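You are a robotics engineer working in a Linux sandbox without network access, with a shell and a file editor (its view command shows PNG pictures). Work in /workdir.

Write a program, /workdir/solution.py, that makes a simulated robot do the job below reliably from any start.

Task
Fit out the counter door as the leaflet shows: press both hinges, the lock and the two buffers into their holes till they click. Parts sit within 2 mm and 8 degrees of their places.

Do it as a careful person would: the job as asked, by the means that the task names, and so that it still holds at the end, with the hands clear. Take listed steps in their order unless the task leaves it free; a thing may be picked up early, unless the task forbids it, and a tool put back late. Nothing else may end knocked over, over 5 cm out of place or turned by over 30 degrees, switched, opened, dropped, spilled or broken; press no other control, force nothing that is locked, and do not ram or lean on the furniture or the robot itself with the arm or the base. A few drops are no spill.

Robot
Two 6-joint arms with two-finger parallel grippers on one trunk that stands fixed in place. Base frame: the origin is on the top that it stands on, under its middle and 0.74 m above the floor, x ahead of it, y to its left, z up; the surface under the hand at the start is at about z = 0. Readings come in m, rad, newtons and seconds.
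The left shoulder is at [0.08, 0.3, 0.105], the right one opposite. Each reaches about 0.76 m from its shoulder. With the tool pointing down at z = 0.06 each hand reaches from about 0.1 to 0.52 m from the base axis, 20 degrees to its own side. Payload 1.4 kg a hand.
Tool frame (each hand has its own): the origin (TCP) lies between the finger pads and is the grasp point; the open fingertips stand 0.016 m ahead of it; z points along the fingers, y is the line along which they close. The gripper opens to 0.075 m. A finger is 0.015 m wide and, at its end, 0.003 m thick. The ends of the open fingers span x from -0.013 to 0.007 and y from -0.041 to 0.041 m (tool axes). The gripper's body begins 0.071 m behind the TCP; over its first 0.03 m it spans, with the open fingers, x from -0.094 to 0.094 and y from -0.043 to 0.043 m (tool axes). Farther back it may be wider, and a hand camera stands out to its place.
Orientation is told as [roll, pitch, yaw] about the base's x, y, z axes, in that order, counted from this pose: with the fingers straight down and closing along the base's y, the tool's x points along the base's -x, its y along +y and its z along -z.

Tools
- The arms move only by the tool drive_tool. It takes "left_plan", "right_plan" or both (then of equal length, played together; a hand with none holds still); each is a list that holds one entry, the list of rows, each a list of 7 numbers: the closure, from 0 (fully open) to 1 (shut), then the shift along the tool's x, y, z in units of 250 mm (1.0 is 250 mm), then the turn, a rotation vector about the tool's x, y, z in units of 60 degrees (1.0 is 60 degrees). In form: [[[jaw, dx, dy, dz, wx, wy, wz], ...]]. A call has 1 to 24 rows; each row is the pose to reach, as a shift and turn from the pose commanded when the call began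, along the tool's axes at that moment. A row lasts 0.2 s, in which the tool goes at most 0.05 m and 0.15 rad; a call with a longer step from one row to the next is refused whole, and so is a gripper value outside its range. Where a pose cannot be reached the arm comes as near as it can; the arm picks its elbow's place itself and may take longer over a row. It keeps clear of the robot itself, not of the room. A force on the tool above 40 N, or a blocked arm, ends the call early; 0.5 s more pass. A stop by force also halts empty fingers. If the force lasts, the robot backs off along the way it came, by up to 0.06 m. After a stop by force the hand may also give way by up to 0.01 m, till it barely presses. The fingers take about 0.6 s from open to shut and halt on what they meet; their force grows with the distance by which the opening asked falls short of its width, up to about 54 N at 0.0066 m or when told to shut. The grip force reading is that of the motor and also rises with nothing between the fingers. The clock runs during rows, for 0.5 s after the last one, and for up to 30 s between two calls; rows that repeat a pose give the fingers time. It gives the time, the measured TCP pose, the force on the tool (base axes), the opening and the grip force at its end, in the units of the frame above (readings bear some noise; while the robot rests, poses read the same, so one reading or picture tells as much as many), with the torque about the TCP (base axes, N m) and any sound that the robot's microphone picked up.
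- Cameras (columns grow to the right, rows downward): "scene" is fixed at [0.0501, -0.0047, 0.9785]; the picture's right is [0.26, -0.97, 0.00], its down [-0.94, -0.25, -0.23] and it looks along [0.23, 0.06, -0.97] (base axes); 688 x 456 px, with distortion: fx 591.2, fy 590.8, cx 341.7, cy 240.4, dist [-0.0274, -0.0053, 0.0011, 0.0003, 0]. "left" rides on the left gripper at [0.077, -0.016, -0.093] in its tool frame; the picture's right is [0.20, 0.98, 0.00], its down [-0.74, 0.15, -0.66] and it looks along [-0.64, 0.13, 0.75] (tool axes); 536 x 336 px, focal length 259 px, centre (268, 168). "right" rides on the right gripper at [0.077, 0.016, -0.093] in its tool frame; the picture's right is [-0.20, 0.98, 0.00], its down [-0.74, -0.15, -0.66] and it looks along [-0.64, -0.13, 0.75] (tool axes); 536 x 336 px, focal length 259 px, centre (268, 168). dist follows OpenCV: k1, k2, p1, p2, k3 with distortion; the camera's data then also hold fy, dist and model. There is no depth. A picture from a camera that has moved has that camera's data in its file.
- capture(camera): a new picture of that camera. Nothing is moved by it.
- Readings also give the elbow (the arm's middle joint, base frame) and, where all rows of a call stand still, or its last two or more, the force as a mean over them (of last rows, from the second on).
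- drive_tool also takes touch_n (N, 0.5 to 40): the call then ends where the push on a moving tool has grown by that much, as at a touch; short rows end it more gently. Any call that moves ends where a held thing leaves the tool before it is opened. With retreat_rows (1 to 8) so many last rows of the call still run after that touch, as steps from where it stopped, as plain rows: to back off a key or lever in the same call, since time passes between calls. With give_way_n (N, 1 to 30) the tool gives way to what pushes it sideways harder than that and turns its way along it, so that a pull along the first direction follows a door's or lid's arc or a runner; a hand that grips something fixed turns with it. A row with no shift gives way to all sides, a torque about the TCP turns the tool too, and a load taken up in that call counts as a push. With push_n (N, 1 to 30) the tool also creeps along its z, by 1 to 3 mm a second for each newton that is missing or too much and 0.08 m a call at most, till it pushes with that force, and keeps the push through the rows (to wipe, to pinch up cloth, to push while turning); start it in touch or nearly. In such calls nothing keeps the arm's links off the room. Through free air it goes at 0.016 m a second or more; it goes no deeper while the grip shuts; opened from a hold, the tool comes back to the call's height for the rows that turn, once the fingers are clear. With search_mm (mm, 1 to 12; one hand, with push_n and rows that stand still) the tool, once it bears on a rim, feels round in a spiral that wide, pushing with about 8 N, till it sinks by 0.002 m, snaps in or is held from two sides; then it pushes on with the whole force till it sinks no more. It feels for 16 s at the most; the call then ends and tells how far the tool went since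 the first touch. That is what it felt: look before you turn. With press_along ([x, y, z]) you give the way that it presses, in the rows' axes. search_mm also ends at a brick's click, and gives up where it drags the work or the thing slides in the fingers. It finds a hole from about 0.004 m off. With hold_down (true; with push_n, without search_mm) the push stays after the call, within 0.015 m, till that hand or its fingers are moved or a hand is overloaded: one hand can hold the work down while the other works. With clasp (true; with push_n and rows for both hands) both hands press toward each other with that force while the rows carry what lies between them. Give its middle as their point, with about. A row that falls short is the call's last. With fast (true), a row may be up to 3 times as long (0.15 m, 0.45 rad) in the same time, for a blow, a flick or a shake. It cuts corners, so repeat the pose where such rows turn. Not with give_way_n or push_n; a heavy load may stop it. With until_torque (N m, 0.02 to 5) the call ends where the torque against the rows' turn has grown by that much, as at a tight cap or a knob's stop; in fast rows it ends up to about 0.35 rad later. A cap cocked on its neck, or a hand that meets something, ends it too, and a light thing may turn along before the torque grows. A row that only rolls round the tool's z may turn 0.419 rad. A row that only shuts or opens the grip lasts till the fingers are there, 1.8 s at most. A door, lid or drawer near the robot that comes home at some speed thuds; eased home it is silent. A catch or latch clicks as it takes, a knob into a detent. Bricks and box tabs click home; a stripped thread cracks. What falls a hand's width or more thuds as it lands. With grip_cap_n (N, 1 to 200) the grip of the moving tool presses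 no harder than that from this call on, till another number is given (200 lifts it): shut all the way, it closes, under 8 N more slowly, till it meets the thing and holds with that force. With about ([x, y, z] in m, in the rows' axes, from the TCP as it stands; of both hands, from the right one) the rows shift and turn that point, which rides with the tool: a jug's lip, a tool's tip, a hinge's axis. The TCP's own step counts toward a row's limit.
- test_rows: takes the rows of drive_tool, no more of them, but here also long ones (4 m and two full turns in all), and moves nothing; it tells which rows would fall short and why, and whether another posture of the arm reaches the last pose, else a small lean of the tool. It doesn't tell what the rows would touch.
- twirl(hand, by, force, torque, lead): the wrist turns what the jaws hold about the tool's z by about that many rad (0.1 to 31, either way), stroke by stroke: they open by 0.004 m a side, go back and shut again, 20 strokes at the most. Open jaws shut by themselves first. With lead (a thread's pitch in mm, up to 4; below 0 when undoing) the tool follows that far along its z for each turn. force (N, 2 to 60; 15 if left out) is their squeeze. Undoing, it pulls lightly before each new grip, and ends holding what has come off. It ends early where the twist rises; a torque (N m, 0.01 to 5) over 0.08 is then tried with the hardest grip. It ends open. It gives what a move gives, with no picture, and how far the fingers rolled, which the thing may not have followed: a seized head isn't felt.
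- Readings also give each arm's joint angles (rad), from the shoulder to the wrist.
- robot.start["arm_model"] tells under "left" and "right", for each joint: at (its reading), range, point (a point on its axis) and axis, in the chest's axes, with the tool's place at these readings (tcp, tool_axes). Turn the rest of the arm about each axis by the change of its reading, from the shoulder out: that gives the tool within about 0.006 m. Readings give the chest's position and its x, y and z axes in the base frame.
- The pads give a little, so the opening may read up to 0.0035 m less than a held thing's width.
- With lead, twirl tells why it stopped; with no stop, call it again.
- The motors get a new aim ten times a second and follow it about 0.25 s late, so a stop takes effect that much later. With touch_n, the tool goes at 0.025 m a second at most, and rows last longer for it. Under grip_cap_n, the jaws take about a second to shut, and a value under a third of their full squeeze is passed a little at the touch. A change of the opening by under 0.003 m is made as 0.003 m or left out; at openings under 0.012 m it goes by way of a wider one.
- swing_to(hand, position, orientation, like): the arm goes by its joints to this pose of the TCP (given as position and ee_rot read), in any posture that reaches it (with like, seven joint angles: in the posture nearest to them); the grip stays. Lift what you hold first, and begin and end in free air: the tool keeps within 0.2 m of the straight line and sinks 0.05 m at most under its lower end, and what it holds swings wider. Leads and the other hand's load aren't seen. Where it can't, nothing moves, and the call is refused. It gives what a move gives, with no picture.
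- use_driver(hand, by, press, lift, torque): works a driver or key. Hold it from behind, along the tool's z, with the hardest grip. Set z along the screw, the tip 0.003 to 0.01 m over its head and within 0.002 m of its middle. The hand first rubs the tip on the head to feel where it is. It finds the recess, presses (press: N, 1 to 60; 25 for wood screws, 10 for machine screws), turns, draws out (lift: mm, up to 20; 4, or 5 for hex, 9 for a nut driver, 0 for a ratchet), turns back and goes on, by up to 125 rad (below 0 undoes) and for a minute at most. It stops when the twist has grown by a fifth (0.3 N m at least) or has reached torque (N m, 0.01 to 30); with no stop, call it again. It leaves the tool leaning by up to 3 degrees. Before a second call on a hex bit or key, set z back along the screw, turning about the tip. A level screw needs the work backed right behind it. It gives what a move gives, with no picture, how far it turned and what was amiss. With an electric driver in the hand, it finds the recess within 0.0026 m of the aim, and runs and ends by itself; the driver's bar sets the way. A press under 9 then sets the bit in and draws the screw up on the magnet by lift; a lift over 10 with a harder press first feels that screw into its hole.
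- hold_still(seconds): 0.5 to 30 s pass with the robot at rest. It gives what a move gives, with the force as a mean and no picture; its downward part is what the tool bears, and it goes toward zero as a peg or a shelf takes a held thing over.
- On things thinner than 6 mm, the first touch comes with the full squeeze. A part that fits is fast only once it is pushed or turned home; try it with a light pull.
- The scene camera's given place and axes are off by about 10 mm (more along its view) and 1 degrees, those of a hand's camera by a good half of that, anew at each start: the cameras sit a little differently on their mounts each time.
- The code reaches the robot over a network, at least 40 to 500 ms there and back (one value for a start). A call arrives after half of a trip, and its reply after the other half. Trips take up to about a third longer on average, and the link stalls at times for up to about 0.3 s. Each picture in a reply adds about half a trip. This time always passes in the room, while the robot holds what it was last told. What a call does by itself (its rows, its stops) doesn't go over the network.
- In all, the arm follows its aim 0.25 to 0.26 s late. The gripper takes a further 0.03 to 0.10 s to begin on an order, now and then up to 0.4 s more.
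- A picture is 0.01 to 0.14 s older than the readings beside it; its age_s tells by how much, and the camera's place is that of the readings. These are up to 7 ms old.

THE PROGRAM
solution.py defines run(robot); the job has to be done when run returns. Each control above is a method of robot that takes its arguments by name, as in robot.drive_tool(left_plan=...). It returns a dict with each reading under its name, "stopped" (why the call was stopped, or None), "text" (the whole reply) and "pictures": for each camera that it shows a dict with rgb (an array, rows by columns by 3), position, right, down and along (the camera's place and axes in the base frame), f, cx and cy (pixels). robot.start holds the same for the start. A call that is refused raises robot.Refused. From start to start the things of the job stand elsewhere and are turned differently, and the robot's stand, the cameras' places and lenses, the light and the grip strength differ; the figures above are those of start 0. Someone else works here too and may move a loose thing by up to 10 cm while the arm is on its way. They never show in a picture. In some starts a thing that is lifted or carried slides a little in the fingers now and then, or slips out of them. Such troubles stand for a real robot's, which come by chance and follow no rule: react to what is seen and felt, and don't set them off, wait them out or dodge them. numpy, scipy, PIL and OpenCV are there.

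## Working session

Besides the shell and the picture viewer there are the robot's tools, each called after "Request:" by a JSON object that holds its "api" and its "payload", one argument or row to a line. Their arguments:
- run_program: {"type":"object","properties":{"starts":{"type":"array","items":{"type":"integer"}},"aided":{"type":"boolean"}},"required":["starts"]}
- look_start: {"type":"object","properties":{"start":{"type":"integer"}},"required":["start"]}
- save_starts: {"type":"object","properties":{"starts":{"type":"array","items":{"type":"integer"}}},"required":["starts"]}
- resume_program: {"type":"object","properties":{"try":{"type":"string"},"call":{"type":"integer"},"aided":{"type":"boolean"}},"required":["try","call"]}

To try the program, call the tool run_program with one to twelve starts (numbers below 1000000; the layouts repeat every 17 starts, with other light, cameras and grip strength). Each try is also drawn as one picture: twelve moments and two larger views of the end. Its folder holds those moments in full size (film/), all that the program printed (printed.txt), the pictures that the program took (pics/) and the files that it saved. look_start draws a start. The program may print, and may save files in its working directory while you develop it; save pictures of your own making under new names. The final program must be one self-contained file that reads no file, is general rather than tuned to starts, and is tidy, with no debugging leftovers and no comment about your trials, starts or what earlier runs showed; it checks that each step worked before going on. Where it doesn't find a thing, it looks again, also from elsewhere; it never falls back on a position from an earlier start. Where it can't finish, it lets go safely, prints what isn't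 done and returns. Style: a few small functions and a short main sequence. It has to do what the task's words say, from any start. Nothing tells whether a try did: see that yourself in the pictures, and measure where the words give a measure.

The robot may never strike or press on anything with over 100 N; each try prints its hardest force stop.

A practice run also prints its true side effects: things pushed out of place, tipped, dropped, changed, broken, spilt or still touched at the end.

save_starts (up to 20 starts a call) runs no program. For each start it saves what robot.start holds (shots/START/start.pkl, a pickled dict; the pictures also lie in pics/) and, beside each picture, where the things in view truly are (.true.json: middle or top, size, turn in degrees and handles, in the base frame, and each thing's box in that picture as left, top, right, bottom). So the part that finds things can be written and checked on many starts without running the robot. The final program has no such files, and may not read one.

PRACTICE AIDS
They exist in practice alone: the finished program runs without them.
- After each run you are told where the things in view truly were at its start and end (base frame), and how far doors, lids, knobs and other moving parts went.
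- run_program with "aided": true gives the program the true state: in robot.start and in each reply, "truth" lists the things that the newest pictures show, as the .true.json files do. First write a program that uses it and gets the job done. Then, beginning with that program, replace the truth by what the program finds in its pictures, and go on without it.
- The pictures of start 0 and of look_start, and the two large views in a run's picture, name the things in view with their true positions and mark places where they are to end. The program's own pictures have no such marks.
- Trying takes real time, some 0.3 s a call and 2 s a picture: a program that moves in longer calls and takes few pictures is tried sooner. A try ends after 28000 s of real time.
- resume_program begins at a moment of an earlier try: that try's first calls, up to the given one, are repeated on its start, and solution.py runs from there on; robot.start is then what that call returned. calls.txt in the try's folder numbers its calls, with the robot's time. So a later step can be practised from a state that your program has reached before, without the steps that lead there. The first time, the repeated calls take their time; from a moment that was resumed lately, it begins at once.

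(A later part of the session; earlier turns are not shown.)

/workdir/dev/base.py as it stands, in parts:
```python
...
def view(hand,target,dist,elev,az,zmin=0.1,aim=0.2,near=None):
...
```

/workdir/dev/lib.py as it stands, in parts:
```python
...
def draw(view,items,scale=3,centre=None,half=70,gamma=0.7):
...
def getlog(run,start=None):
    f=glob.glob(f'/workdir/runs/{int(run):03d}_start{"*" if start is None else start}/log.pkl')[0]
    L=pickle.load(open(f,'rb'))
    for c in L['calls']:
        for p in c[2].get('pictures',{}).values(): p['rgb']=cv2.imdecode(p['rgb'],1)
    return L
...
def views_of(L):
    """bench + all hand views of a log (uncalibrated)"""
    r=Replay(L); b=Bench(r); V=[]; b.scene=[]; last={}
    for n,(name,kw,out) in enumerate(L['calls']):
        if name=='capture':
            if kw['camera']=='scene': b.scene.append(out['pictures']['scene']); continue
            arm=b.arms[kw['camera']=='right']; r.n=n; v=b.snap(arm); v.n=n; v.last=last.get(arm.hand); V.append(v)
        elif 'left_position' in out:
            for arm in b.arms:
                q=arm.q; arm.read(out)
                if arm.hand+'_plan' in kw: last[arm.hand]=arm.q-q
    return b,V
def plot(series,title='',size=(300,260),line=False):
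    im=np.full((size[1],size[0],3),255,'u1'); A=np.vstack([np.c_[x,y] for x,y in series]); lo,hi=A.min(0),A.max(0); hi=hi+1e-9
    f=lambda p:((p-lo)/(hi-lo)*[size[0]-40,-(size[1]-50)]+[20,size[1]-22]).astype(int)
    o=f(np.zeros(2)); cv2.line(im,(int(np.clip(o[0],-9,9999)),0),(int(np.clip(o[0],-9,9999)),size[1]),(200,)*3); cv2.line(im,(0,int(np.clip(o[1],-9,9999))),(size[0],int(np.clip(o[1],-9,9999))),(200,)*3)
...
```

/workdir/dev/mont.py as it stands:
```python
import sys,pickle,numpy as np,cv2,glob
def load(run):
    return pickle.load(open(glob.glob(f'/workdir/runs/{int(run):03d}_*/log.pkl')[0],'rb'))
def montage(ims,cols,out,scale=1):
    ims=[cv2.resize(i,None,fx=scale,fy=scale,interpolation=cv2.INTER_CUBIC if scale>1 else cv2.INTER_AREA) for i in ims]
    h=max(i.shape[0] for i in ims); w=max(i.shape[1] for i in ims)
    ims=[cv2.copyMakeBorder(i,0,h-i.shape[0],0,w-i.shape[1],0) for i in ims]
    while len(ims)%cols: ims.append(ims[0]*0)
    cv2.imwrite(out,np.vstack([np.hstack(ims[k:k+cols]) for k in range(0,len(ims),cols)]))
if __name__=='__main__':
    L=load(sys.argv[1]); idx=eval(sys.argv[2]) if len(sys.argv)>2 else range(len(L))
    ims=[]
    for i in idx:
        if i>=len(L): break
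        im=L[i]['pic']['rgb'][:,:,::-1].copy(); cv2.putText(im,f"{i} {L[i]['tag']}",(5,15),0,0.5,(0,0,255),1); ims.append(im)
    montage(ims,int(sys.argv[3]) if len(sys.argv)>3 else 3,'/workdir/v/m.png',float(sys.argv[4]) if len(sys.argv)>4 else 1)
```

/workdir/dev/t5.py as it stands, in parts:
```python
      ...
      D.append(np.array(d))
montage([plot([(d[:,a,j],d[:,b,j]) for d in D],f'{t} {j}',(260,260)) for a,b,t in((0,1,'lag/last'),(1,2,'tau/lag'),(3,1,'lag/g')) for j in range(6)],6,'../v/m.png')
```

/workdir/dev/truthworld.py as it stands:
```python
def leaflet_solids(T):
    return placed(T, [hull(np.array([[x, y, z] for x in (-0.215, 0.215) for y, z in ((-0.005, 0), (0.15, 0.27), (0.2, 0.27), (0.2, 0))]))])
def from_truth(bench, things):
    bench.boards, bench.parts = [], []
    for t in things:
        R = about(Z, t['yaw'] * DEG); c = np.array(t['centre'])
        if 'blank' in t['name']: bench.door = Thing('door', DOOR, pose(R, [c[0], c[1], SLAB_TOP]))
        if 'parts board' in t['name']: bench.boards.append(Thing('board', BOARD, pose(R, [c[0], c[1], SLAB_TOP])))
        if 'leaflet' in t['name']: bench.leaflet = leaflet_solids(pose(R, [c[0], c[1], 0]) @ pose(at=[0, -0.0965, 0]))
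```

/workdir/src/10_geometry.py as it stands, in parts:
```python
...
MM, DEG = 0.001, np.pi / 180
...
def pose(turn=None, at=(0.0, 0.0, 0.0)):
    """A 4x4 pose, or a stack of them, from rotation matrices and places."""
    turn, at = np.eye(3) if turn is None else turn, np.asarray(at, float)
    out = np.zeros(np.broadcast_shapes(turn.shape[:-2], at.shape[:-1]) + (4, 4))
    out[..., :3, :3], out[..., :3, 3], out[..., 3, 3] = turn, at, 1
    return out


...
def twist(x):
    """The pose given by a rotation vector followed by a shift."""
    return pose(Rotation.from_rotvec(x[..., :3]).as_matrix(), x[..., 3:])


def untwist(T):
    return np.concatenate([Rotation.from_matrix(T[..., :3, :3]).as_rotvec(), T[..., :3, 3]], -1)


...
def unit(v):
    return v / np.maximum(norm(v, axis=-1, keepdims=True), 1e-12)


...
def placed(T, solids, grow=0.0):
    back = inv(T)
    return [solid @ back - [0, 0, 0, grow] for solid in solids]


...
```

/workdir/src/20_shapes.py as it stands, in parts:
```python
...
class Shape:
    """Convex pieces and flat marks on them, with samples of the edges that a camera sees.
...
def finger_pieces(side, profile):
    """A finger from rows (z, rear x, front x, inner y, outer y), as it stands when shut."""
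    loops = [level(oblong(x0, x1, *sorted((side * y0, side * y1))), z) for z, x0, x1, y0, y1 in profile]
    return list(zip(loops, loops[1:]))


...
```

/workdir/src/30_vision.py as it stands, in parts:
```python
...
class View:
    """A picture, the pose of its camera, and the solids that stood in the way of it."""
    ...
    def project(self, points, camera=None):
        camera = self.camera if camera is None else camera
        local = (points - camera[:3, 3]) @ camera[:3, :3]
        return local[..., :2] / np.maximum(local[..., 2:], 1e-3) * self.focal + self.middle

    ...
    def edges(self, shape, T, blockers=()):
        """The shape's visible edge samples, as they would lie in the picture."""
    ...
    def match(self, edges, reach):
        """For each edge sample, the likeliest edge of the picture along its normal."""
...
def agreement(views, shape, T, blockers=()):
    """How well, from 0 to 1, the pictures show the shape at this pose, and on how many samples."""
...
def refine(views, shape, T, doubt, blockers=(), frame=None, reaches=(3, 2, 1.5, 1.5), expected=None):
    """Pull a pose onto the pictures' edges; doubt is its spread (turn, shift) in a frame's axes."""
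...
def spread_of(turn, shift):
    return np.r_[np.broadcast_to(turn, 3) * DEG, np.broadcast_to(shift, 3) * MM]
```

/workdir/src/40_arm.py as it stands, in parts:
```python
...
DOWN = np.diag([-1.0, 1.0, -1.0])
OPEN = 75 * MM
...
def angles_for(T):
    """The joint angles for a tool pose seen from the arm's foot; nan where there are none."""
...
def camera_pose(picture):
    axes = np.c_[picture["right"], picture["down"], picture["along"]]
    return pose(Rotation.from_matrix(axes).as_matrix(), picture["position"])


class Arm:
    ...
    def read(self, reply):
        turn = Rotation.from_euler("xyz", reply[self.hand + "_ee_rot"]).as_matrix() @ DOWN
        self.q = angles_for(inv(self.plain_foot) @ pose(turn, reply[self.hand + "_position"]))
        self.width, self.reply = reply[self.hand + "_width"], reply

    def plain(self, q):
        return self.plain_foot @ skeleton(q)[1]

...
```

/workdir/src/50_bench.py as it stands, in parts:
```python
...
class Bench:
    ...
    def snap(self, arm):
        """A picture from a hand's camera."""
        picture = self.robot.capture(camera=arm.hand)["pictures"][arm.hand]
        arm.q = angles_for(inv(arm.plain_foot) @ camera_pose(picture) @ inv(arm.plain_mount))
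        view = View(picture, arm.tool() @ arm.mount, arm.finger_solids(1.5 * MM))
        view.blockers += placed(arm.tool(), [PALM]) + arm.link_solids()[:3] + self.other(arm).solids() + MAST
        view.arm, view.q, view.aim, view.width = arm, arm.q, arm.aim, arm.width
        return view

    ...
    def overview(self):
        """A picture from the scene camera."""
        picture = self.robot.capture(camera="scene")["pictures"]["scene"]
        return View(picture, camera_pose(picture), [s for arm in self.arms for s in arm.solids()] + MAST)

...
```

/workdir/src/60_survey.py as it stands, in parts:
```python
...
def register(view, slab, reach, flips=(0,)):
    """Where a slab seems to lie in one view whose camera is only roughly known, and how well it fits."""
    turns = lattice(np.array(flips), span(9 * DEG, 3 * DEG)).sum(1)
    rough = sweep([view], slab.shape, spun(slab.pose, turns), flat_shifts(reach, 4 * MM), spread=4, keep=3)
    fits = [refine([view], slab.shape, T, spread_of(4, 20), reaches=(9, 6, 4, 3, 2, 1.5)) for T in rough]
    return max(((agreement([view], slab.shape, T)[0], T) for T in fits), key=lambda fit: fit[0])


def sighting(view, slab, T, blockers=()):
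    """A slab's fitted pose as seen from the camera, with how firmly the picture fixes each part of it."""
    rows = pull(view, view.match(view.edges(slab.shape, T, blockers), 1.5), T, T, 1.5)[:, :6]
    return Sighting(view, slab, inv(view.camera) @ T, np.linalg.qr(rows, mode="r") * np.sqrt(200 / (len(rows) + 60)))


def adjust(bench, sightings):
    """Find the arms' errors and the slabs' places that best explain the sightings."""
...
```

Request:
{"api": "run_program", "payload": {
  "starts": [0,1,2,3,4,7,8,9,11,12,15,21],
  "aided": true
}}

```text
start 0: the program ran to its end; ended at 281 s after 114 calls; force stops 0; side effects: none; picture: runs/010_start0/film.png
truly, at the start (base frame, m): counter door blank middle [0.247, 0.026, 0.009], turned 22.0 degrees; concealed hinge middle [0.366, 0.27, 0.046], turned 2.0 degrees; concealed hinge middle [0.36, -0.255, 0.046], turned -180.0 degrees; brass cupboard lock middle [0.272, -0.232, 0.016], turned 0.0 degrees; door buffer middle [0.266, 0.342, 0.008], turned -149.0 degrees; door buffer middle [0.219, -0.247, 0.008], turned 112.0 degrees; hinge parts board middle [0.326, 0.268, 0.009], turned -88.0 degrees; lock parts board middle [0.32, -0.255, 0.009], turned -90.0 degrees; counter door leaflet middle [0.572, 0.037, 0.133], turned -88.0 degrees
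truly, at the end (base frame, m): counter door blank middle [0.247, 0.026, 0.009], turned 22.0 degrees; concealed hinge middle [0.366, 0.27, 0.046], turned 2.0 degrees; brass cupboard lock middle [0.272, -0.232, 0.016], turned 0.0 degrees; door buffer middle [0.266, 0.342, 0.008], turned -149.0 degrees; door buffer middle [0.219, -0.247, 0.008], turned 112.0 degrees; lock parts board middle [0.32, -0.255, 0.009], turned -90.0 degrees; counter door leaflet middle [0.572, 0.037, 0.133], turned -88.0 degrees; hinge parts board middle [0.326, 0.268, 0.009], turned -88.0 degrees
cpu 7 s, sim 280 s, calls 114, pictures 35

start 1: the program ran to its end; ended at 262 s after 112 calls; force stops 0; side effects: none; picture: runs/010_start1/film.png
truly, at the start (base frame, m): counter door blank middle [0.286, 0.165, 0.009], turned 155.0 degrees; concealed hinge middle [0.555, 0.239, 0.046], turned -44.0 degrees; concealed hinge middle [0.18, -0.117, 0.046], turned 135.0 degrees; brass cupboard lock middle [0.108, 0.011, 0.015], turned 76.0 degrees; door buffer middle [0.55, 0.351, 0.008], turned -66.0 degrees; door buffer middle [0.179, -0.204, 0.008], turned 101.0 degrees; hinge parts board middle [0.527, 0.266, 0.009], turned -134.0 degrees; counter door leaflet middle [0.573, -0.032, 0.133], turned -137.0 degrees; lock parts board middle [0.152, -0.088, 0.009], turned -135.0 degrees
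truly, at the end (base frame, m): counter door blank middle [0.286, 0.165, 0.009], turned 155.0 degrees; concealed hinge middle [0.555, 0.239, 0.046], turned -44.0 degrees; concealed hinge middle [0.18, -0.117, 0.046], turned 135.0 degrees; brass cupboard lock middle [0.079, 0.081, 0.015], turned 81.0 degrees; door buffer middle [0.55, 0.351, 0.008], turned -66.0 degrees; door buffer middle [0.179, -0.204, 0.008], turned 101.0 degrees; lock parts board middle [0.152, -0.088, 0.009], turned -135.0 degrees; hinge parts board middle [0.527, 0.266, 0.009], turned -134.0 degrees; counter door leaflet middle [0.573, -0.032, 0.133], turned -137.0 degrees
cpu 7 s, sim 262 s, calls 112, pictures 37

start 2: the program ran to its end; ended at 236 s after 93 calls; force stops 0; side effects: none; picture: runs/010_start2/film.png
truly, at the start (base frame, m): counter door blank middle [0.28, 0.018, 0.009], turned -92.0 degrees; concealed hinge middle [0.388, 0.267, 0.046], turned -1.0 degrees; concealed hinge middle [0.328, -0.237, 0.046], turned 176.0 degrees; brass cupboard lock middle [0.321, -0.306, 0.016], turned 166.0 degrees; door buffer middle [0.393, -0.19, 0.008], turned 110.0 degrees; hinge parts board middle [0.348, 0.268, 0.009], turned -91.0 degrees; lock parts board middle [0.288, -0.234, 0.009], turned -94.0 degrees; counter door leaflet middle [0.569, -0.045, 0.133], turned -91.0 degrees
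truly, at the end (base frame, m): counter door blank middle [0.28, 0.018, 0.009], turned -92.0 degrees; concealed hinge middle [0.388, 0.267, 0.046], turned -1.0 degrees; concealed hinge middle [0.328, -0.237, 0.046], turned 176.0 degrees; brass cupboard lock middle [0.321, -0.306, 0.016], turned 166.0 degrees; door buffer middle [0.295, 0.385, 0.008], turned 16.0 degrees; door buffer middle [0.393, -0.19, 0.008], turned 110.0 degrees; lock parts board middle [0.288, -0.234, 0.009], turned -94.0 degrees; hinge parts board middle [0.348, 0.268, 0.009], turned -91.0 degrees; counter door leaflet middle [0.569, -0.045, 0.133], turned -91.0 degrees
Traceback (most recent call last):
  File "solution.py", line 885, in run
    try: _run(tap)
         ~~~~^^^^^
  File "solution.py", line 860, in run
    bench.look_from(arm, q[0]); arm.set_jaws(0.016); arm.play([arm.aim] * 3); bench.views.append(bench.snap(arm))
                         ~^^^
IndexError: index 0 is out of bounds for axis 0 with size 0

cpu 6 s, sim 236 s, calls 93, pictures 31

start 3: the program ran to its end; ended at 225 s after 96 calls; force stops 0; side effects: none; picture: runs/010_start3/film.png
truly, at the start (base frame, m): counter door blank middle [0.254, 0.014, 0.009], turned -24.0 degrees; concealed hinge middle [0.377, 0.253, 0.046], turned 2.0 degrees; concealed hinge middle [0.36, -0.255, 0.046], turned -180.0 degrees; brass cupboard lock middle [0.272, -0.232, 0.016], turned 0.0 degrees; door buffer middle [0.265, 0.319, 0.01], turned 12.0 degrees; door buffer middle [0.326, -0.333, 0.008], turned -106.0 degrees; hinge parts board middle [0.337, 0.251, 0.009], turned -88.0 degrees; lock parts board middle [0.32, -0.255, 0.009], turned -90.0 degrees; counter door leaflet middle [0.575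, -0.049, 0.133], turned -90.0 degrees
truly, at the end (base frame, m): counter door blank middle [0.254, 0.014, 0.009], turned -24.0 degrees; concealed hinge middle [0.377, 0.253, 0.046], turned 2.0 degrees; concealed hinge middle [0.36, -0.255, 0.046], turned -180.0 degrees; brass cupboard lock middle [0.272, -0.232, 0.016], turned 0.0 degrees; door buffer middle [0.265, 0.319, 0.01], turned 12.0 degrees; door buffer middle [0.326, -0.333, 0.008], turned -106.0 degrees; lock parts board middle [0.32, -0.255, 0.009], turned -90.0 degrees; hinge parts board middle [0.337, 0.251, 0.009], turned -88.0 degrees; counter door leaflet middle [0.575, -0.049, 0.133], turned -90.0 degrees
Traceback (most recent call last):
  File "solution.py", line 885, in run
    try: _run(tap)
         ~~~~^^^^^
  File "solution.py", line 860, in run
    bench.look_from(arm, q[0]); arm.set_jaws(0.016); arm.play([arm.aim] * 3); bench.views.append(bench.snap(arm))
                         ~^^^
IndexError: index 0 is out of bounds for axis 0 with size 0

cpu 6 s, sim 225 s, calls 96, pictures 31

start 4: the program ran to its end; ended at 286 s after 114 calls; force stops 0; side effects: none; picture: runs/010_start4/film.png
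truly, at the start (base frame, m): counter door blank middle [0.279, -0.088, 0.009], turned 12.0 degrees; concealed hinge middle [0.379, 0.228, 0.046], turned 6.0 degrees; concealed hinge middle [0.384, -0.357, 0.046], turned 161.0 degrees; brass cupboard lock middle [0.308, -0.308, 0.016], turned -19.0 degrees; door buffer middle [0.257, 0.321, 0.008], turned 164.0 degrees; door buffer middle [0.212, -0.274, 0.008], turned 72.0 degrees; lock parts board middle [0.346, -0.344, 0.009], turned -109.0 degrees; hinge parts board middle [0.339, 0.224, 0.009], turned -84.0 degrees; counter door leaflet middle [0.568, -0.027, 0.133], turned -90.0 degrees
truly, at the end (base frame, m): counter door blank middle [0.279, -0.088, 0.009], turned 12.0 degrees; concealed hinge middle [0.379, 0.228, 0.046], turned 6.0 degrees; concealed hinge middle [0.384, -0.357, 0.046], turned 161.0 degrees; brass cupboard lock middle [0.308, -0.308, 0.016], turned -19.0 degrees; door buffer middle [0.257, 0.321, 0.008], turned 164.0 degrees; door buffer middle [0.212, -0.274, 0.008], turned 72.0 degrees; lock parts board middle [0.346, -0.344, 0.009], turned -109.0 degrees; counter door leaflet middle [0.568, -0.027, 0.133], turned -90.0 degrees; hinge parts board middle [0.339, 0.224, 0.009], turned -84.0 degrees
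cpu 7 s, sim 286 s, calls 114, pictures 36

start 7: the program ran to its end; ended at 270 s after 110 calls; force stops 0; side effects: none; picture: runs/010_start7/film.png
truly, at the start (base frame, m): counter door blank middle [0.252, -0.05, 0.009], turned 89.0 degrees; concealed hinge middle [0.358, 0.219, 0.046], turned -11.0 degrees; concealed hinge middle [0.36, -0.305, 0.046], turned -180.0 degrees; brass cupboard lock middle [0.272, -0.282, 0.016], turned 0.0 degrees; door buffer middle [0.233, 0.338, 0.008], turned 1.0 degrees; door buffer middle [0.27, -0.34, 0.019], turned -90.0 degrees; lock parts board middle [0.32, -0.305, 0.009], turned -90.0 degrees; hinge parts board middle [0.319, 0.226, 0.009], turned -101.0 degrees; counter door leaflet middle [0.57, -0.048, 0.133], turned -93.0 degrees
truly, at the end (base frame, m): counter door blank middle [0.252, -0.05, 0.009], turned 89.0 degrees; concealed hinge middle [0.358, 0.219, 0.046], turned -11.0 degrees; concealed hinge middle [0.36, -0.305, 0.046], turned -180.0 degrees; brass cupboard lock middle [0.272, -0.282, 0.016], turned 0.0 degrees; door buffer middle [0.233, 0.338, 0.008], turned 1.0 degrees; door buffer middle [0.27, -0.34, 0.019], turned -90.0 degrees; lock parts board middle [0.32, -0.305, 0.009], turned -90.0 degrees; hinge parts board middle [0.319, 0.226, 0.009], turned -101.0 degrees; counter door leaflet middle [0.57, -0.048, 0.133], turned -93.0 degrees
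Traceback (most recent call last):
  File "solution.py", line 885, in run
    try: _run(tap)
         ~~~~^^^^^
  File "solution.py", line 860, in run
    bench.look_from(arm, q[0]); arm.set_jaws(0.016); arm.play([arm.aim] * 3); bench.views.append(bench.snap(arm))
                         ~^^^
IndexError: index 0 is out of bounds for axis 0 with size 0

cpu 8 s, sim 270 s, calls 110, pictures 35

start 8: the program ran to its end; ended at 228 s after 101 calls; force stops 0; side effects: none; picture: runs/010_start8/film.png
truly, at the start (base frame, m): counter door blank middle [0.276, -0.047, 0.009], turned 136.0 degrees; concealed hinge middle [0.367, 0.232, 0.046], turned 4.0 degrees; concealed hinge middle [0.36, -0.305, 0.046], turned -180.0 degrees; brass cupboard lock middle [0.272, -0.282, 0.016], turned 0.0 degrees; door buffer middle [0.242, 0.34, 0.008], turned 139.0 degrees; door buffer middle [0.221, -0.36, 0.008], turned -108.0 degrees; lock parts board middle [0.32, -0.305, 0.009], turned -90.0 degrees; hinge parts board middle [0.327, 0.229, 0.009], turned -86.0 degrees; counter door leaflet middle [0.575, -0.087, 0.133], turned -90.0 degrees
truly, at the end (base frame, m): counter door blank middle [0.276, -0.047, 0.009], turned 136.0 degrees; concealed hinge middle [0.367, 0.232, 0.046], turned 4.0 degrees; brass cupboard lock middle [0.272, -0.282, 0.016], turned 0.0 degrees; door buffer middle [0.242, 0.34, 0.008], turned 139.0 degrees; door buffer middle [0.221, -0.36, 0.008], turned -108.0 degrees; counter door leaflet middle [0.575, -0.087, 0.133], turned -90.0 degrees; hinge parts board middle [0.327, 0.229, 0.009], turned -86.0 degrees; lock parts board middle [0.32, -0.305, 0.009], turned -90.0 degrees
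Traceback (most recent call last):
  File "solution.py", line 885, in run
    try: _run(tap)
         ~~~~^^^^^
  File "solution.py", line 860, in run
    bench.look_from(arm, q[0]); arm.set_jaws(0.016); arm.play([arm.aim] * 3); bench.views.append(bench.snap(arm))
                         ~^^^
IndexError: index 0 is out of bounds for axis 0 with size 0

cpu 6 s, sim 228 s, calls 101, pictures 32

start 9: the program ran to its end; ended at 249 s after 103 calls; force stops 0; side effects: none; picture: runs/010_start9/film.png
truly, at the start (base frame, m): counter door blank middle [0.317, -0.044, 0.009], turned 85.0 degrees; concealed hinge middle [0.381, 0.216, 0.046], turned 4.0 degrees; concealed hinge middle [0.379, -0.303, 0.046], turned -173.0 degrees; brass cupboard lock middle [0.288, -0.291, 0.016], turned 7.0 degrees; door buffer middle [0.424, -0.387, 0.011], turned 57.0 degrees; lock parts board middle [0.339, -0.308, 0.009], turned -83.0 degrees; hinge parts board middle [0.341, 0.212, 0.009], turned -86.0 degrees; counter door leaflet middle [0.578, -0.012, 0.133], turned -89.0 degrees
truly, at the end (base frame, m): counter door blank middle [0.317, -0.044, 0.009], turned 85.0 degrees; concealed hinge middle [0.381, 0.216, 0.046], turned 4.0 degrees; concealed hinge middle [0.379, -0.303, 0.046], turned -173.0 degrees; brass cupboard lock middle [0.288, -0.291, 0.016], turned 7.0 degrees; door buffer middle [0.322, 0.338, 0.008], turned -116.0 degrees; counter door leaflet middle [0.578, -0.012, 0.133], turned -89.0 degrees; lock parts board middle [0.339, -0.308, 0.009], turned -83.0 degrees; hinge parts board middle [0.341, 0.212, 0.009], turned -86.0 degrees
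cpu 8 s, sim 249 s, calls 103, pictures 34

start 11: the program ran to its end; ended at 301 s after 113 calls; force stops 0; side effects: none; picture: runs/010_start11/film.png
truly, at the start (base frame, m): counter door blank middle [0.253, 0.047, 0.009], turned -86.0 degrees; concealed hinge middle [0.216, 0.286, 0.04], turned -128.0 degrees; concealed hinge middle [0.361, -0.204, 0.046], turned -180.0 degrees; brass cupboard lock middle [0.273, -0.181, 0.016], turned 0.0 degrees; door buffer middle [0.213, 0.365, 0.008], turned 68.0 degrees; door buffer middle [0.408, -0.28, 0.008], turned 125.0 degrees; hinge parts board middle [0.326, 0.314, 0.009], turned -94.0 degrees; lock parts board middle [0.321, -0.204, 0.009], turned -90.0 degrees; counter door leaflet middle [0.574, 0.045, 0.133], turned -88.0 degrees
truly, at the end (base frame, m): counter door blank middle [0.253, 0.047, 0.009], turned -86.0 degrees; concealed hinge middle [0.216, 0.286, 0.04], turned -128.0 degrees; concealed hinge middle [0.361, -0.204, 0.046], turned -180.0 degrees; brass cupboard lock middle [0.273, -0.181, 0.016], turned 0.0 degrees; door buffer middle [0.238, 0.421, 0.008], turned 124.0 degrees; door buffer middle [0.408, -0.28, 0.008], turned 125.0 degrees; lock parts board middle [0.321, -0.204, 0.009], turned -90.0 degrees; counter door leaflet middle [0.574, 0.045, 0.133], turned -88.0 degrees; hinge parts board middle [0.326, 0.314, 0.009], turned -94.0 degrees
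cpu 8 s, sim 300 s, calls 113, pictures 35

start 12: the program ran to its end; ended at 239 s after 103 calls; force stops 0; side effects: none; picture: runs/010_start12/film.png
truly, at the start (base frame, m): counter door blank middle [0.265, 0.105, 0.009], turned 146.0 degrees; concealed hinge middle [0.637, 0.271, 0.01], turned -168.0 degrees; concealed hinge middle [0.218, -0.192, 0.018], turned -163.0 degrees; brass cupboard lock middle [0.138, -0.076, 0.016], turned -51.0 degrees; door buffer middle [0.562, 0.34, 0.01], turned -19.0 degrees; door buffer middle [0.058, -0.078, 0.01], turned 49.0 degrees; hinge parts board middle [0.52, 0.279, 0.009], turned -135.0 degrees; counter door leaflet middle [0.521, -0.09, 0.133], turned -134.0 degrees; lock parts board middle [0.151, -0.128, 0.009], turned -141.0 degrees
truly, at the end (base frame, m): counter door blank middle [0.265, 0.105, 0.009], turned 146.0 degrees; concealed hinge middle [0.637, 0.271, 0.01], turned -168.0 degrees; concealed hinge middle [0.218, -0.192, 0.018], turned -163.0 degrees; brass cupboard lock middle [0.138, -0.076, 0.016], turned -51.0 degrees; door buffer middle [0.058, -0.078, 0.01], turned 49.0 degrees; lock parts board middle [0.151, -0.128, 0.009], turned -141.0 degrees; counter door leaflet middle [0.521, -0.09, 0.133], turned -134.0 degrees; hinge parts board middle [0.52, 0.279, 0.009], turned -135.0 degrees
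cpu 6 s, sim 239 s, calls 103, pictures 34

start 15: the program ran to its end; ended at 267 s after 111 calls; force stops 0; side effects: none; picture: runs/010_start15/film.png
truly, at the start (base frame, m): counter door blank middle [0.265, -0.098, 0.009], turned 15.0 degrees; concealed hinge middle [0.379, 0.19, 0.046], turned 30.0 degrees; concealed hinge middle [0.41, -0.375, 0.018], turned -127.0 degrees; door buffer middle [0.214, 0.17, 0.008], turned 34.0 degrees; door buffer middle [0.295, -0.436, 0.008], turned -141.0 degrees; lock parts board middle [0.319, -0.364, 0.009], turned -92.0 degrees; hinge parts board middle [0.345, 0.17, 0.009], turned -60.0 degrees; counter door leaflet middle [0.585, -0.095, 0.133], turned -90.0 degrees
truly, at the end (base frame, m): counter door blank middle [0.265, -0.098, 0.009], turned 15.0 degrees; concealed hinge middle [0.379, 0.19, 0.046], turned 30.0 degrees; concealed hinge middle [0.41, -0.375, 0.018], turned -127.0 degrees; brass cupboard lock middle [0.219, -0.336, 0.015], turned 151.0 degrees; door buffer middle [0.201, 0.249, 0.008], turned 108.0 degrees; door buffer middle [0.295, -0.436, 0.008], turned -141.0 degrees; lock parts board middle [0.319, -0.364, 0.009], turned -92.0 degrees; counter door leaflet middle [0.585, -0.095, 0.133], turned -90.0 degrees; hinge parts board middle [0.345, 0.17, 0.009], turned -60.0 degrees
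cpu 7 s, sim 267 s, calls 111, pictures 35

start 21: the program ran to its end; ended at 338 s after 123 calls; force stops 0; side effects: none; picture: runs/010_start21/film.png
truly, at the start (base frame, m): counter door blank middle [0.279, -0.088, 0.009], turned 12.0 degrees; concealed hinge middle [0.379, 0.228, 0.046], turned 6.0 degrees; concealed hinge middle [0.384, -0.357, 0.046], turned 161.0 degrees; brass cupboard lock middle [0.308, -0.308, 0.016], turned -19.0 degrees; door buffer middle [0.257, 0.321, 0.008], turned 164.0 degrees; door buffer middle [0.212, -0.274, 0.008], turned 72.0 degrees; lock parts board middle [0.346, -0.344, 0.009], turned -109.0 degrees; hinge parts board middle [0.339, 0.224, 0.009], turned -84.0 degrees; counter door leaflet middle [0.568, -0.027, 0.133], turned -90.0 degrees
truly, at the end (base frame, m): counter door blank middle [0.279, -0.088, 0.009], turned 12.0 degrees; concealed hinge middle [0.379, 0.228, 0.046], turned 6.0 degrees; concealed hinge middle [0.384, -0.357, 0.046], turned 161.0 degrees; brass cupboard lock middle [0.308, -0.308, 0.016], turned -19.0 degrees; door buffer middle [0.257, 0.321, 0.008], turned 164.0 degrees; door buffer middle [0.212, -0.274, 0.008], turned 72.0 degrees; lock parts board middle [0.346, -0.344, 0.009], turned -109.0 degrees; counter door leaflet middle [0.568, -0.027, 0.133], turned -90.0 degrees; hinge parts board middle [0.339, 0.224, 0.009], turned -84.0 degrees
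cpu 7 s, sim 337 s, calls 123, pictures 36
```

```bash
cd /workdir/dev; python - <<'E'
s=open('lib.py').read()
s=s.replace('''            for arm in b.arms:
                q=arm.q; arm.read(out)
''','''            for arm in b.arms:
                q=arm.q; arm.read(out); arm.q_read=arm.q
                if name=='swing_to' and kw['hand']==arm.hand: arm.aim=angles_for(inv(arm.plain_foot)@pose(Rotation.from_euler('xyz',kw['orientation']).as_matrix()@DOWN,kw['position']))
                if arm.hand+'_plan' in kw:
                    row=np.array(kw[arm.hand+'_plan'][0][-1]); arm.opening=OPEN*(1-row[0])
                    arm.aim=arm.q if out['stopped'] else angles_for(inv(arm.plain_foot)@arm.plain(arm.aim)@twist(np.r_[row[4:]*60*DEG,row[1:4]*.25]))
''').replace("v.n=n;","v.n=n; v.q_read=getattr(arm,'q_read',arm.q);").replace("b.scene.append(out['pictures']['scene'])","r.n=n; b.scene.append(b.overview())")
open('lib.py','w').write(s)
E
cat > t3.py <<'E'
from lib import *
for st in (0, 1, 2, 3, 4, 7, 8, 9, 11, 12, 15, 21):
    L=getlog(10,st); b,V=views_of(L); from_truth(b,L['start']['truth']); b.views=V; b.truth=L['start']['truth']
    for v in V: v.truth=L['calls'][v.n][2]['truth']
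    d=np.array([v.q-v.q_read for v in V]).std(0)/DEG
    seen=[]
    for v in V[:14]:
        s,T=register(v,b.door,0.04); v.maps={}
        if s>.6: seen.append(sighting(v,b.door,T))
    adjust(b,seen)
    for it in range(2):
        seen=[]
        for v in V:
            for slab in b.slabs:
                T=refine([v],slab.shape,slab.pose,spread_of(2,8),reaches=(6,4,2,1.5)); a,c=agreement([v],slab.shape,T)
                if a>.55 and c>50: seen.append(sighting(v,slab,T))
            v.maps={}
        adjust(b,seen)
    r=np.array([norm(s.firmness@untwist(inv(s.view.camera@s.relative)@s.slab.pose)) for s in seen])
    print(st,len(seen),d,np.percentile(r,[50,80,95,100]))
    for arm in b.arms: print('  ',arm.errors.round(1))
    b.robot=None; b.seen=seen
    for a in b.arms: a.robot=None; a.reply=None
    pickle.dump(b,open(f'/tmp/b10_{st}.pkl','wb'))
E
time python t3.py
```

```text
0 53 [0.53 0.3  0.25 0.31 0.15 0.66] [ 1.92  4.02  8.32 16.35]
   [-0.2 -0.1  0.1 -0.4 -0.5  0.1 -0.1  0.6  0.  -0.1 -0.8  1.4 -0.7  0.1 -0.8 -0.1 -0.  -0.6 -0.5 -0.4 -0.3 -0.2 -0.   0.8  0.9]
   [ 0.   0.1 -0.1  0.3  0.6 -0.6 -0.3  0.  -0.   1.4 -0.9 -0.2 -0.9 -0.2 -1.1  0.   0.   0.6 -0.9 -0.6  0.  -0.6  0.9  1.  -0.4]
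1 57 [0.28 0.28 0.38 0.28 0.12 0.32] [ 2.21  4.16  6.83 10.79]
   [-0.  -0.2 -0.3  0.2 -0.2  0.3  0.8 -0.  -0.   0.6  0.3 -0.6 -0.9  0.2 -0.4 -0.  -0.  -0.1 -0.8  0.1 -0.3 -0.5  0.6  0.2  0.6]
   [-0.1 -0.2  0.  -0.3 -0.8 -0.8  0.3  2.1  0.   0.2 -0.6 -0.  -0.5 -0.1 -1.  -0.1  0.   0.1 -0.4 -0.7  0.9  0.   1.2 -1.2  0.8]
2 48 [0.37 0.37 0.37 0.18 0.13 0.4 ] [ 1.52  2.88  7.5  10.6 ]
   [-0.  -0.5  0.4  0.3 -1.3  1.4  0.5  1.7  0.  -0.3  0.2 -1.3 -0.6  0.4 -0.4 -0.   0.  -0.7  0.  -0.6 -0.4 -0.   0.2  0.9  2.9]
   [ 0.3 -0.  -0.1  0.   0.2  1.4  0.9 -0.  -0.  -0.  -1.1  0.9 -0.7 -0.2 -0.8  0.1 -0.1  0.7 -0.6 -0.1 -0.7 -0.5  0.8 -0.   0.2]
3 31 [0.46 0.26 0.28 0.22 0.15 0.54] [ 1.8   2.78  5.56 14.62]
   [-1.  -0.1 -0.3 -1.1 -0.1 -0.1  0.2 -0.  -0.  -0.5  2.3  1.4 -0.5  0.1 -0.9 -0.4 -0.4 -0.3 -0.6 -0.5  0.  -0.   0.   1.8 -1.7]
   [-0.9  0.1  0.2  1.3  0.3 -0.1  0.7 -0.3  0.  -0.2 -0.8  0.  -1.1 -0.2 -1.1 -0.4  0.4  0.3 -0.9  0.1 -0.2 -0.6  1.1  1.2 -0.3]
4 46 [0.4  0.38 0.37 0.17 0.18 0.43] [ 2.05  3.21  4.74 10.32]
   [-0.3 -0.4 -0.1 -0.  -1.6  0.6  1.   0.9 -0.   0.4 -0.3 -1.  -0.6  0.5 -0.4 -0.1 -0.1 -0.6 -0.6 -0.3 -0.1 -0.3  1.1 -0.3 -0. ]
   [ 0.  -0.2 -0.  -0.3 -0.5  0.2 -0.  -0.  -0.   0.9 -1.2 -0.1 -0.7 -0.3 -0.5  0.   0.1  0.5 -0.6 -0.  -0.1 -0.2  0.4 -0.4 -0.2]
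7 35 [0.34 0.46 0.42 0.22 0.1  0.4 ] [ 1.99  2.84  4.57 12.21]
   [ 0.3  0.  -0.2 -0.  -0.  -0.6  1.  -1.9 -0.   0.   0.4 -0.  -0.6  0.2 -0.8  0.1  0.2  0.3 -0.6 -0.1  0.5 -0.1  0.7  0.8  0.7]
   [ 0.6 -0.2 -0.  -1.4  0.6  1.   0.8 -1.6 -0.  -0.5  1.5  0.5 -0.7 -0.1 -0.2  0.2 -0.2 -0.3  0.1 -0.3 -0.4  0.1 -0.1  1.7  1.2]
8 48 [0.43 0.31 0.32 0.22 0.1  0.53] [1.83 3.12 6.99 7.29]
   [-0.   0.  -0.2 -0.1 -0.6 -1.2 -0.8 -2.2 -0.  -0.   0.1  0.8 -0.3  0.2 -1.  -0.   0.1  0.3 -0.5  0.3  0.5 -0.2  0.7 -0.1 -0.7]
   [ 0.3  0.2 -0.1 -0.2  0.8  1.6  0.6  0.  -0.   0.5  0.3 -0.2 -0.5  0.1 -1.   0.1 -0.1 -0.3 -0.2 -0.3 -0.3  0.6 -1.   0.5 -0.6]
9 37 [0.33 0.33 0.32 0.13 0.16 0.36] [1.84 3.   7.7  8.62]
   [-0.6 -0.5 -0.1  0.1 -0.   0.7  0.2  0.7 -0.  -0.9  0.4  0.3  0.5  0.3 -0.6 -0.2 -0.3 -0.5 -0.6  0.8 -0.4 -0.3  0.4  1.1 -0.3]
   [-0.6 -0.1 -0.   2.  -0.2 -0.8  1.1  0.1 -0.  -0.8 -1.1  0.3 -0.3 -0.3 -1.1 -0.2  0.3  0.5 -1.4  0.3 -0.1 -0.3 -0.2  0.7 -0.7]
11 49 [0.61 0.24 0.28 0.29 0.24 0.67] [ 2.57  3.79  6.44 16.83]
   [ 0.3 -0.4  0.1  0.3 -0.3 -0.4 -0.9  1.4  0.   0.7 -0.2  0.1 -0.2  0.1 -0.8  0.1  0.2 -0.5 -0.8 -0.6  0.1  0.2 -0.6  0.1 -0.4]
   [ 0.4 -0.1 -0.1 -0.2  0.7 -0.6 -0.1 -0.  -0.   0.1 -0.5  0.9 -0.8 -0.1 -0.7  0.2 -0.2  0.5 -0.7 -0.6  0.6 -0.2  1.3  1.3 -1. ]
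12 50 [0.33 0.19 0.3  0.19 0.09 0.39] [ 1.74  3.56  7.68 11.4 ]
   [ 0.   0.2 -0.   0.4 -0.4  0.9 -0.4 -1.  -0.   0.3 -0.7  1.4 -1.2 -0.2 -0.9  0.   0.  -0.1 -0.3  0.5 -0.5 -0.2  0.2 -0.1 -0. ]
   [-0.  -0.1 -0.1  0.2 -0.5  1.  -0.9  0.  -0.   0.5 -0.8 -0.9 -0.8 -0.6 -0.9 -0.  -0.   0.1 -0.7 -0.6 -0.5  0.2 -0.8 -0.6 -1.3]
15 27 [0.45 0.49 0.4  0.29 0.15 0.54] [2.09 3.08 4.68 7.59]
   [ 0.6 -0.1 -0.1  1.2 -0.5  2.5 -1.7 -0.  -0.   0.8 -1.5 -0.8 -1.3  0.5  0.   0.2  0.3 -0.6 -0.2  1.5 -0.2  0.4  0.4  0.4  1.7]
   [ 0.5 -0.2 -0.2 -0.8 -0.4  0.9  0.8  0.3 -0.  -1.1 -0.3  0.5 -0.3 -0.3 -0.6  0.2 -0.3  0.6 -0.4 -0.7 -0.8 -0.6  0.3 -0.6  0.3]
21 47 [0.38 0.4  0.43 0.18 0.12 0.41] [ 1.9   3.31  9.41 12.05]
   [-0.4 -0.4  0.1 -0.1 -1.6  0.8 -0.1 -0.   0.  -0.  -0.7  0.5 -0.5  0.2 -0.9 -0.1 -0.1 -0.7 -0.9  0.2  0.  -0.4  1.6 -0.2 -0.2]
   [-0.1 -0.1 -0.3 -0.1 -0.4  0.2  0.5 -0.  -0.   0.2 -0.  -0.3 -0.4 -0.2 -0.8 -0.   0.1  0.7 -0.9 -0.4 -0.5  0.1 -0.9  0.8 -0.5]
real	2m36.263s
user	3m24.208s
sys	0m1.749s
```

```bash
cd /workdir/dev; cat > t6.py <<'E'
from lib import *
L=getlog(10,0); b,V=views_of(L); U=spread_of(1,1)
for arm in b.arms[:1]:
  for v in [v for v in V if v.arm is arm]:
    r=L['calls'][v.n-1][2]; p=L['calls'][v.n][2]['pictures'][arm.hand]
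    a=r[arm.hand+'_joint angles']; s=arm.side; qj=np.array([-s*a[0], a[1], a[3], a[4], s*(np.pi/2-a[5]), -s*a[6]])
    M=inv(arm.plain(v.q_read))@camera_pose(p); W=camera_pose(p)@inv(arm.plain(v.q_read)@arm.plain_mount)
    print(untwist(inv(arm.plain_mount)@M)/U, (qj-v.q_read)/DEG, (camera_pose(p)[:3,3]-(arm.plain(v.q_read)@arm.plain_mount)[:3,3])/MM,p['age_s'])
print(L['calls'][v.n][2].keys(), L['calls'][v.n][2]['text'][:300]); print(r['text'])
E
python t6.py
```

```text
[-0.12  0.08  0.02 -0.49  1.84  0.86] [ 0.07  0.05 -0.03  0.09  0.08  0.06] [-1.1   1.69 -0.54] 0.052
[-0.04  0.07 -0.05  0.14  1.32  0.89] [ 0.01 -0.05  0.08 -0.03  0.06 -0.02] [-0.22  1.52 -0.46] 0.026
[-0.17  0.04  0.01 -1.74  1.68  0.55] [-0.07  0.01 -0.08  0.08 -0.01 -0.06] [-1.75  1.65 -0.61] 0.032
[-0.19  0.09  0.   -0.61  1.77  0.81] [-0.03  0.06 -0.05  0.1   0.04  0.07] [-1.07  1.45 -0.95] 0.046
[-0.04  0.    0.02  0.12  0.1  -0.13] [-0.08 -0.04 -0.04  0.   -0.09 -0.  ] [-0.02  0.18  0.09] 0.045
[-0.05  0.03 -0.01  0.39  0.92 -0.31] [-0.14 -0.08 -0.01 -0.01 -0.1  -0.03] [-0.31  0.96  0.25] 0.05
[-0.19  0.06 -0.08 -1.81  1.86  0.15] [-0.17 -0.09 -0.07  0.21  0.02 -0.18] [-1.46  1.97 -0.86] 0.041
[-0.15 -0.02 -0.06 -2.46  0.88  0.25] [-0.16 -0.06 -0.14  0.15  0.01 -0.14] [-2.58  0.19 -0.43] 0.035
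[-0.06  0.11 -0.03  0.09  1.26  0.27] [ 0.07 -0.04 -0.09  0.12 -0.05  0.01] [ 0.08  1.28 -0.1 ] 0.049
[-0.13  0.03 -0.07 -0.76  1.73  0.83] [-0.03 -0.07 -0.03  0.01 -0.06 -0.04] [-1.04  1.6  -0.78] 0.035
[-0.12  0.15  0.07 -0.76  2.23  0.32] [ 0.16  0.11 -0.12  0.27  0.03  0.38] [-1.19  1.98 -0.59] 0.043
[-0.09  0.04  0.05 -0.44  1.91  0.27] [ 0.06 -0.11 -0.04  0.14  0.09  0.06] [-1.16  1.59  0.23] 0.054
[-0.1  -0.03 -0.1  -1.8   0.86  1.38] [-0.11  0.01 -0.17  0.09  0.01 -0.15] [-2.25  0.85 -0.37] 0.035
[-0.08 -0.09 -0.09 -0.96  0.02 -0.85] [ 0.1  -0.03 -0.01  0.07 -0.    0.09] [-1.21 -0.11  0.4 ] 0.035
[-0.12  0.02 -0.08 -1.31  1.54  0.77] [-0.   -0.07  0.02 -0.02 -0.03 -0.05] [-0.94  1.89 -0.47] 0.049
[-0.12 -0.04 -0.04 -1.84  1.31  0.58] [ 0.04 -0.01 -0.12  0.14 -0.07  0.05] [-2.01  1.18 -0.12] 0.032
[-0.15  0.01 -0.05 -1.91  1.28  0.54] [-0.05  0.   -0.04  0.12 -0.02  0.02] [-1.99  1.26 -0.1 ] 0.046
dict_keys(['stopped', 'text', 'taken', 'truth', 'pictures']) taken
clock: 263.8
left_position: [0.2174, 0.0199, 0.1222]
left_ee_rot: [-0.075, 0.372, -2.978]
left_ft_force: [-0.9, 2.9, 0.0]
left_mean force: [-0.19, 2.25, -0.82]
left_moment: [-0.02, 0.03, 0.06]
left_width: 0.0155
left_finger_force: 0.0
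left_joint angles: [1.381, 0.188, 0.0, 1.742, 1.283, 1.944, -1.571]
left_elbow: [0.0731, 0.2321, 0.3641]
right_position: [0.2521, -0.369, 0.4427]
right_ee_rot: [0.028, -1.263, -0.374]
right_ft_force: [-0.1, 1.0, -1.1]
right_mean force: [-0.13, -0.1, -1.17]
right_moment: [-0.07, 0.06, 0.02]
right_width: 0.075
right_finger_force: 0.1
right_joint angles: [-0.349, -0.555, 0.0, 1.237, 1.197, 1.567, 0.007]
right_elbow: [-0.0519, -0.2589, 0.3292]
left joints allow a turn about the tool's z of: [0.349, -3.84]
chest position: [-0.0, -0.0, 0.105]
chest axes: [[1.0, 0.0, 0.0], [0.0, 1.0, 0.0], [0.0, 0.0, 1.0]]
```

```bash
cd /workdir/dev; cat > t6.py <<'E'
from lib import *
for st in (0,1,4,11):
    b=pickle.load(open(f'/tmp/b10_{st}.pkl','rb')); L=pickle.load(open(f'../runs/010_start{st}/log.pkl','rb'))
    for v in b.views:
        a=L['calls'][v.n-1][2][v.arm.hand+'_joint angles']; s=v.arm.side; v.qj=np.array([-s*a[0], a[1], a[3], a[4], s*(np.pi/2-a[5]), -s*a[6]]); v.qc=v.q
    print(np.mean([v.qj-v.q_read for v in b.views],0)/DEG,np.std([v.qj-v.q_read for v in b.views],0)/DEG)
    for name,w in (('cam',(1,0,0)),('pose',(0,1,0)),('joints',(0,0,1)),('p+j',(0,.5,.5)),('all',(.2,.4,.4))):
        for v in b.views: v.q=w[0]*v.qc+w[1]*v.q_read+w[2]*v.qj
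        adjust(b,b.seen)
        r=np.array([norm(s.firmness@untwist(inv(s.view.camera@s.relative)@s.slab.pose)) for s in b.seen])
        print(st,name,np.percentile(r,[50,80,95,100]),np.log1p((r/3)**2).sum().round(1))
E
python t6.py
```

```text
[-0.01 -0.02 -0.06  0.09 -0.   -0.01] [0.08 0.06 0.06 0.07 0.05 0.11]
0 cam [ 1.92  4.02  8.32 16.35] 34.9
0 pose [ 2.29  3.48  6.01 19.47] 34.0
0 joints [ 2.36  3.37  7.16 14.66] 35.5
0 p+j [ 2.15  3.52  5.98 17.49] 32.1
0 all [ 2.16  3.26  6.46 13.57] 30.8
[-0.   -0.01 -0.04  0.07  0.01 -0.01] [0.08 0.06 0.09 0.07 0.06 0.08]
1 cam [ 2.21  4.16  6.83 10.79] 35.7
1 pose [ 1.72  2.74  7.3  13.38] 28.5
1 joints [ 1.84  3.25  7.45 10.22] 31.7
1 p+j [ 1.67  3.31  5.9  11.25] 27.6
1 all [ 1.66  3.4   6.   10.36] 27.4
[ 0.   -0.02 -0.05  0.07  0.    0.01] [0.07 0.05 0.05 0.06 0.05 0.07]
4 cam [ 2.05  3.21  4.74 10.32] 24.3
4 pose [1.9  2.74 4.12 7.64] 21.6
4 joints [2.25 3.31 5.11 7.87] 25.8
4 p+j [1.88 3.08 4.14 8.15] 21.7
4 all [1.74 2.87 4.32 7.95] 20.7
[ 0.01 -0.01 -0.05  0.07 -0.   -0.01] [0.06 0.06 0.06 0.06 0.06 0.08]
11 cam [ 2.57  3.79  6.44 16.8 ] 33.3
11 pose [1.65 2.89 4.28 6.23] 19.8
11 joints [ 1.82  2.97  5.09 17.05] 25.0
11 p+j [ 1.58  2.81  3.71 13.58] 20.0
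11 all [ 1.83  2.49  3.31 14.99] 20.7
```

```bash
cd /workdir; python - <<'E'
p='/workdir/src/50_bench.py'; s=open(p).read()
s=s.replace('''        arm.q = angles_for(inv(arm.plain_foot) @ camera_pose(picture) @ inv(arm.plain_mount))
''','')
open(p,'w').write(s)
E
cd dev; cat > t7.py <<'E'
from lib import *
ST=(0, 1, 2, 3, 4, 7, 8, 9, 11, 12, 15, 21); D=[]
for st in ST:
    b=pickle.load(open(f'/tmp/b10_{st}.pkl','rb'))
    for v in b.views: v.q=v.q_read
    adjust(b,b.seen); pickle.dump(b,open(f'/tmp/b10_{st}.pkl','wb'))
    for arm in b.arms:
        V=[v for v in b.views if v.arm is arm]; P=dict(f=259.4,cx=268,cy=168)
        S=np.array([v.rgb for v in V if v.width>.07]); vs=[(np.percentile(S,85,axis=0).astype('u1'),0.075)]+[(v.rgb,v.width) for v in V if v.width<.07]
        D.append(dict(mount=arm.mount,plain=arm.plain_mount,ims=vs,st=st,hand=arm.hand))
pickle.dump(D,open('fing.pkl','wb'))
E
python t7.py; cat > t8.py <<'E'
from lib import *
from scipy.sparse import lil_matrix
D=pickle.load(open('fing.pkl','rb'))
p0=np.array([(-50,-70,7,1.5,22),(-30,-44,7,1,13.5),(-18,-32,7,0,8),(-6,-20,7,0,5),(14,-5,6,0,2)],float)
def prof(x): return p0+x.reshape(p0.shape)
def model(x): return {s:finger_pieces(s,[tuple(r) for r in prof(x)]) for s in(-1,1)}
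def sd(P,pts):
    h=cv2.convexHull(P.astype('f4'),returnPoints=False)[:,0]; A=P[h]; e=np.roll(A,-1,0)-A; n=unit(e[:,::-1]*[1,-1])
    if ((A.mean(0)-A)*n).sum()>0: n=-n
    return (pts@n.T-(A*n).sum(1)).max(1)
x=np.zeros(p0.size); M=np.zeros((len(D),6)); U=spread_of(.3,2)
for reach in (7,4,2,1.5):
    SH={s:Shape(pc,tone=-1,pitch=1.5) for s,pc in model(x).items()}; obs=[]
    for k,d in enumerate(D):
        for im,w in d['ims']:
            v=View(dict(rgb=im,f=259.4,cx=268,cy=168),d['mount']@twist(M[k]*U),[])
            for s in (-1,1):
                e=v.edges(SH[s],pose(at=s*w/2*Y),placed(pose(at=-s*w/2*Y),SH[-s].solids,1*MM)); m=v.match(e,reach); g=(m.weight>.6)&(m.at[:,2]>-.046)&(m.pixel[:,1]<285)
                obs.append((k,v,s,w,m.pixel[g]))
    def f(z):
        pcs=model(z[:p0.size]); MM_=z[p0.size:].reshape(-1,6); out=[]
        for k,v,s,w,pts in obs:
            C=D[k]['mount']@twist(MM_[k]*U); out.append(np.arcsinh(np.min([sd(v.project(np.vstack(pc)+s*w/2*Y,C),pts) for pc in pcs[s]],0)/.5)*.3)
        return np.concatenate(out+[z[:p0.size]/np.tile([3,3,.7,.5,2],len(p0)),z[p0.size:]])
    z=np.r_[x,M.ravel()]; n=len(f(z)); S=lil_matrix((n,len(z)),dtype=int); i=0
    for k,v,s,w,pts in obs: S[i:i+len(pts),:p0.size]=1; S[i:i+len(pts),p0.size+6*k:p0.size+6*k+6]=1; i+=len(pts)
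    for j in range(len(z)): S[i+j,j]=1
    r=least_squares(f,z,jac_sparsity=S,max_nfev=6,diff_step=None); x=r.x[:p0.size]; M=r.x[p0.size:].reshape(-1,6)
    print(reach,np.std(np.sinh(r.fun[:i]/.3)*.5))
print(prof(x).round(1)); print((M*U/spread_of(1,1)).mean(0),(M*U/spread_of(1,1)).std(0))
E=np.array([untwist(inv(d['plain'])@d['mount']@twist(m*U))/spread_of(1,1) for d,m in zip(D,M)]); print(E[::2].mean(0),E[1::2].mean(0),E.std(0))
SH={s:Shape(pc,tone=-1,pitch=2) for s,pc in model(x).items()}; ims=[]
for k in (0,1,3):
    for im,w in D[k]['ims']:
        v=View(dict(rgb=im,f=259.4,cx=268,cy=168),D[k]['mount']@twist(M[k]*U),[]); ims.append(draw(v,[(SH[s],pose(at=s*w/2*Y),[]) for s in(-1,1)],2)[180:560,150:950])
montage(ims,2,'../v/m.png')
E
time python t8.py
```

```text
7 0.5265163569934173
4 0.2519620819992171
2 0.18538613280018923
1.5 0.17748942171473403
[[-51.7 -63.4   6.6   3.1  23.1]
 [-29.5 -42.8   6.6   1.8  13.8]
 [-14.6 -29.5   6.5   0.9   7.6]
 [ -2.1 -18.6   6.3   0.2   5.5]
 [ 12.8  -4.7   6.2   0.    2.8]]
[ 0.01  0.03 -0.01 -0.11 -0.27 -0.36] [0.04 0.18 0.24 0.7  0.34 0.62]
[ 0.06  0.   -0.12  1.07  1.76  1.15] [-0.17 -0.07 -0.05  1.41  0.94 -1.55] [0.31 0.28 0.28 3.29 2.82 6.79]
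real	0m29.925s
user	0m29.867s
sys	0m0.196s
```

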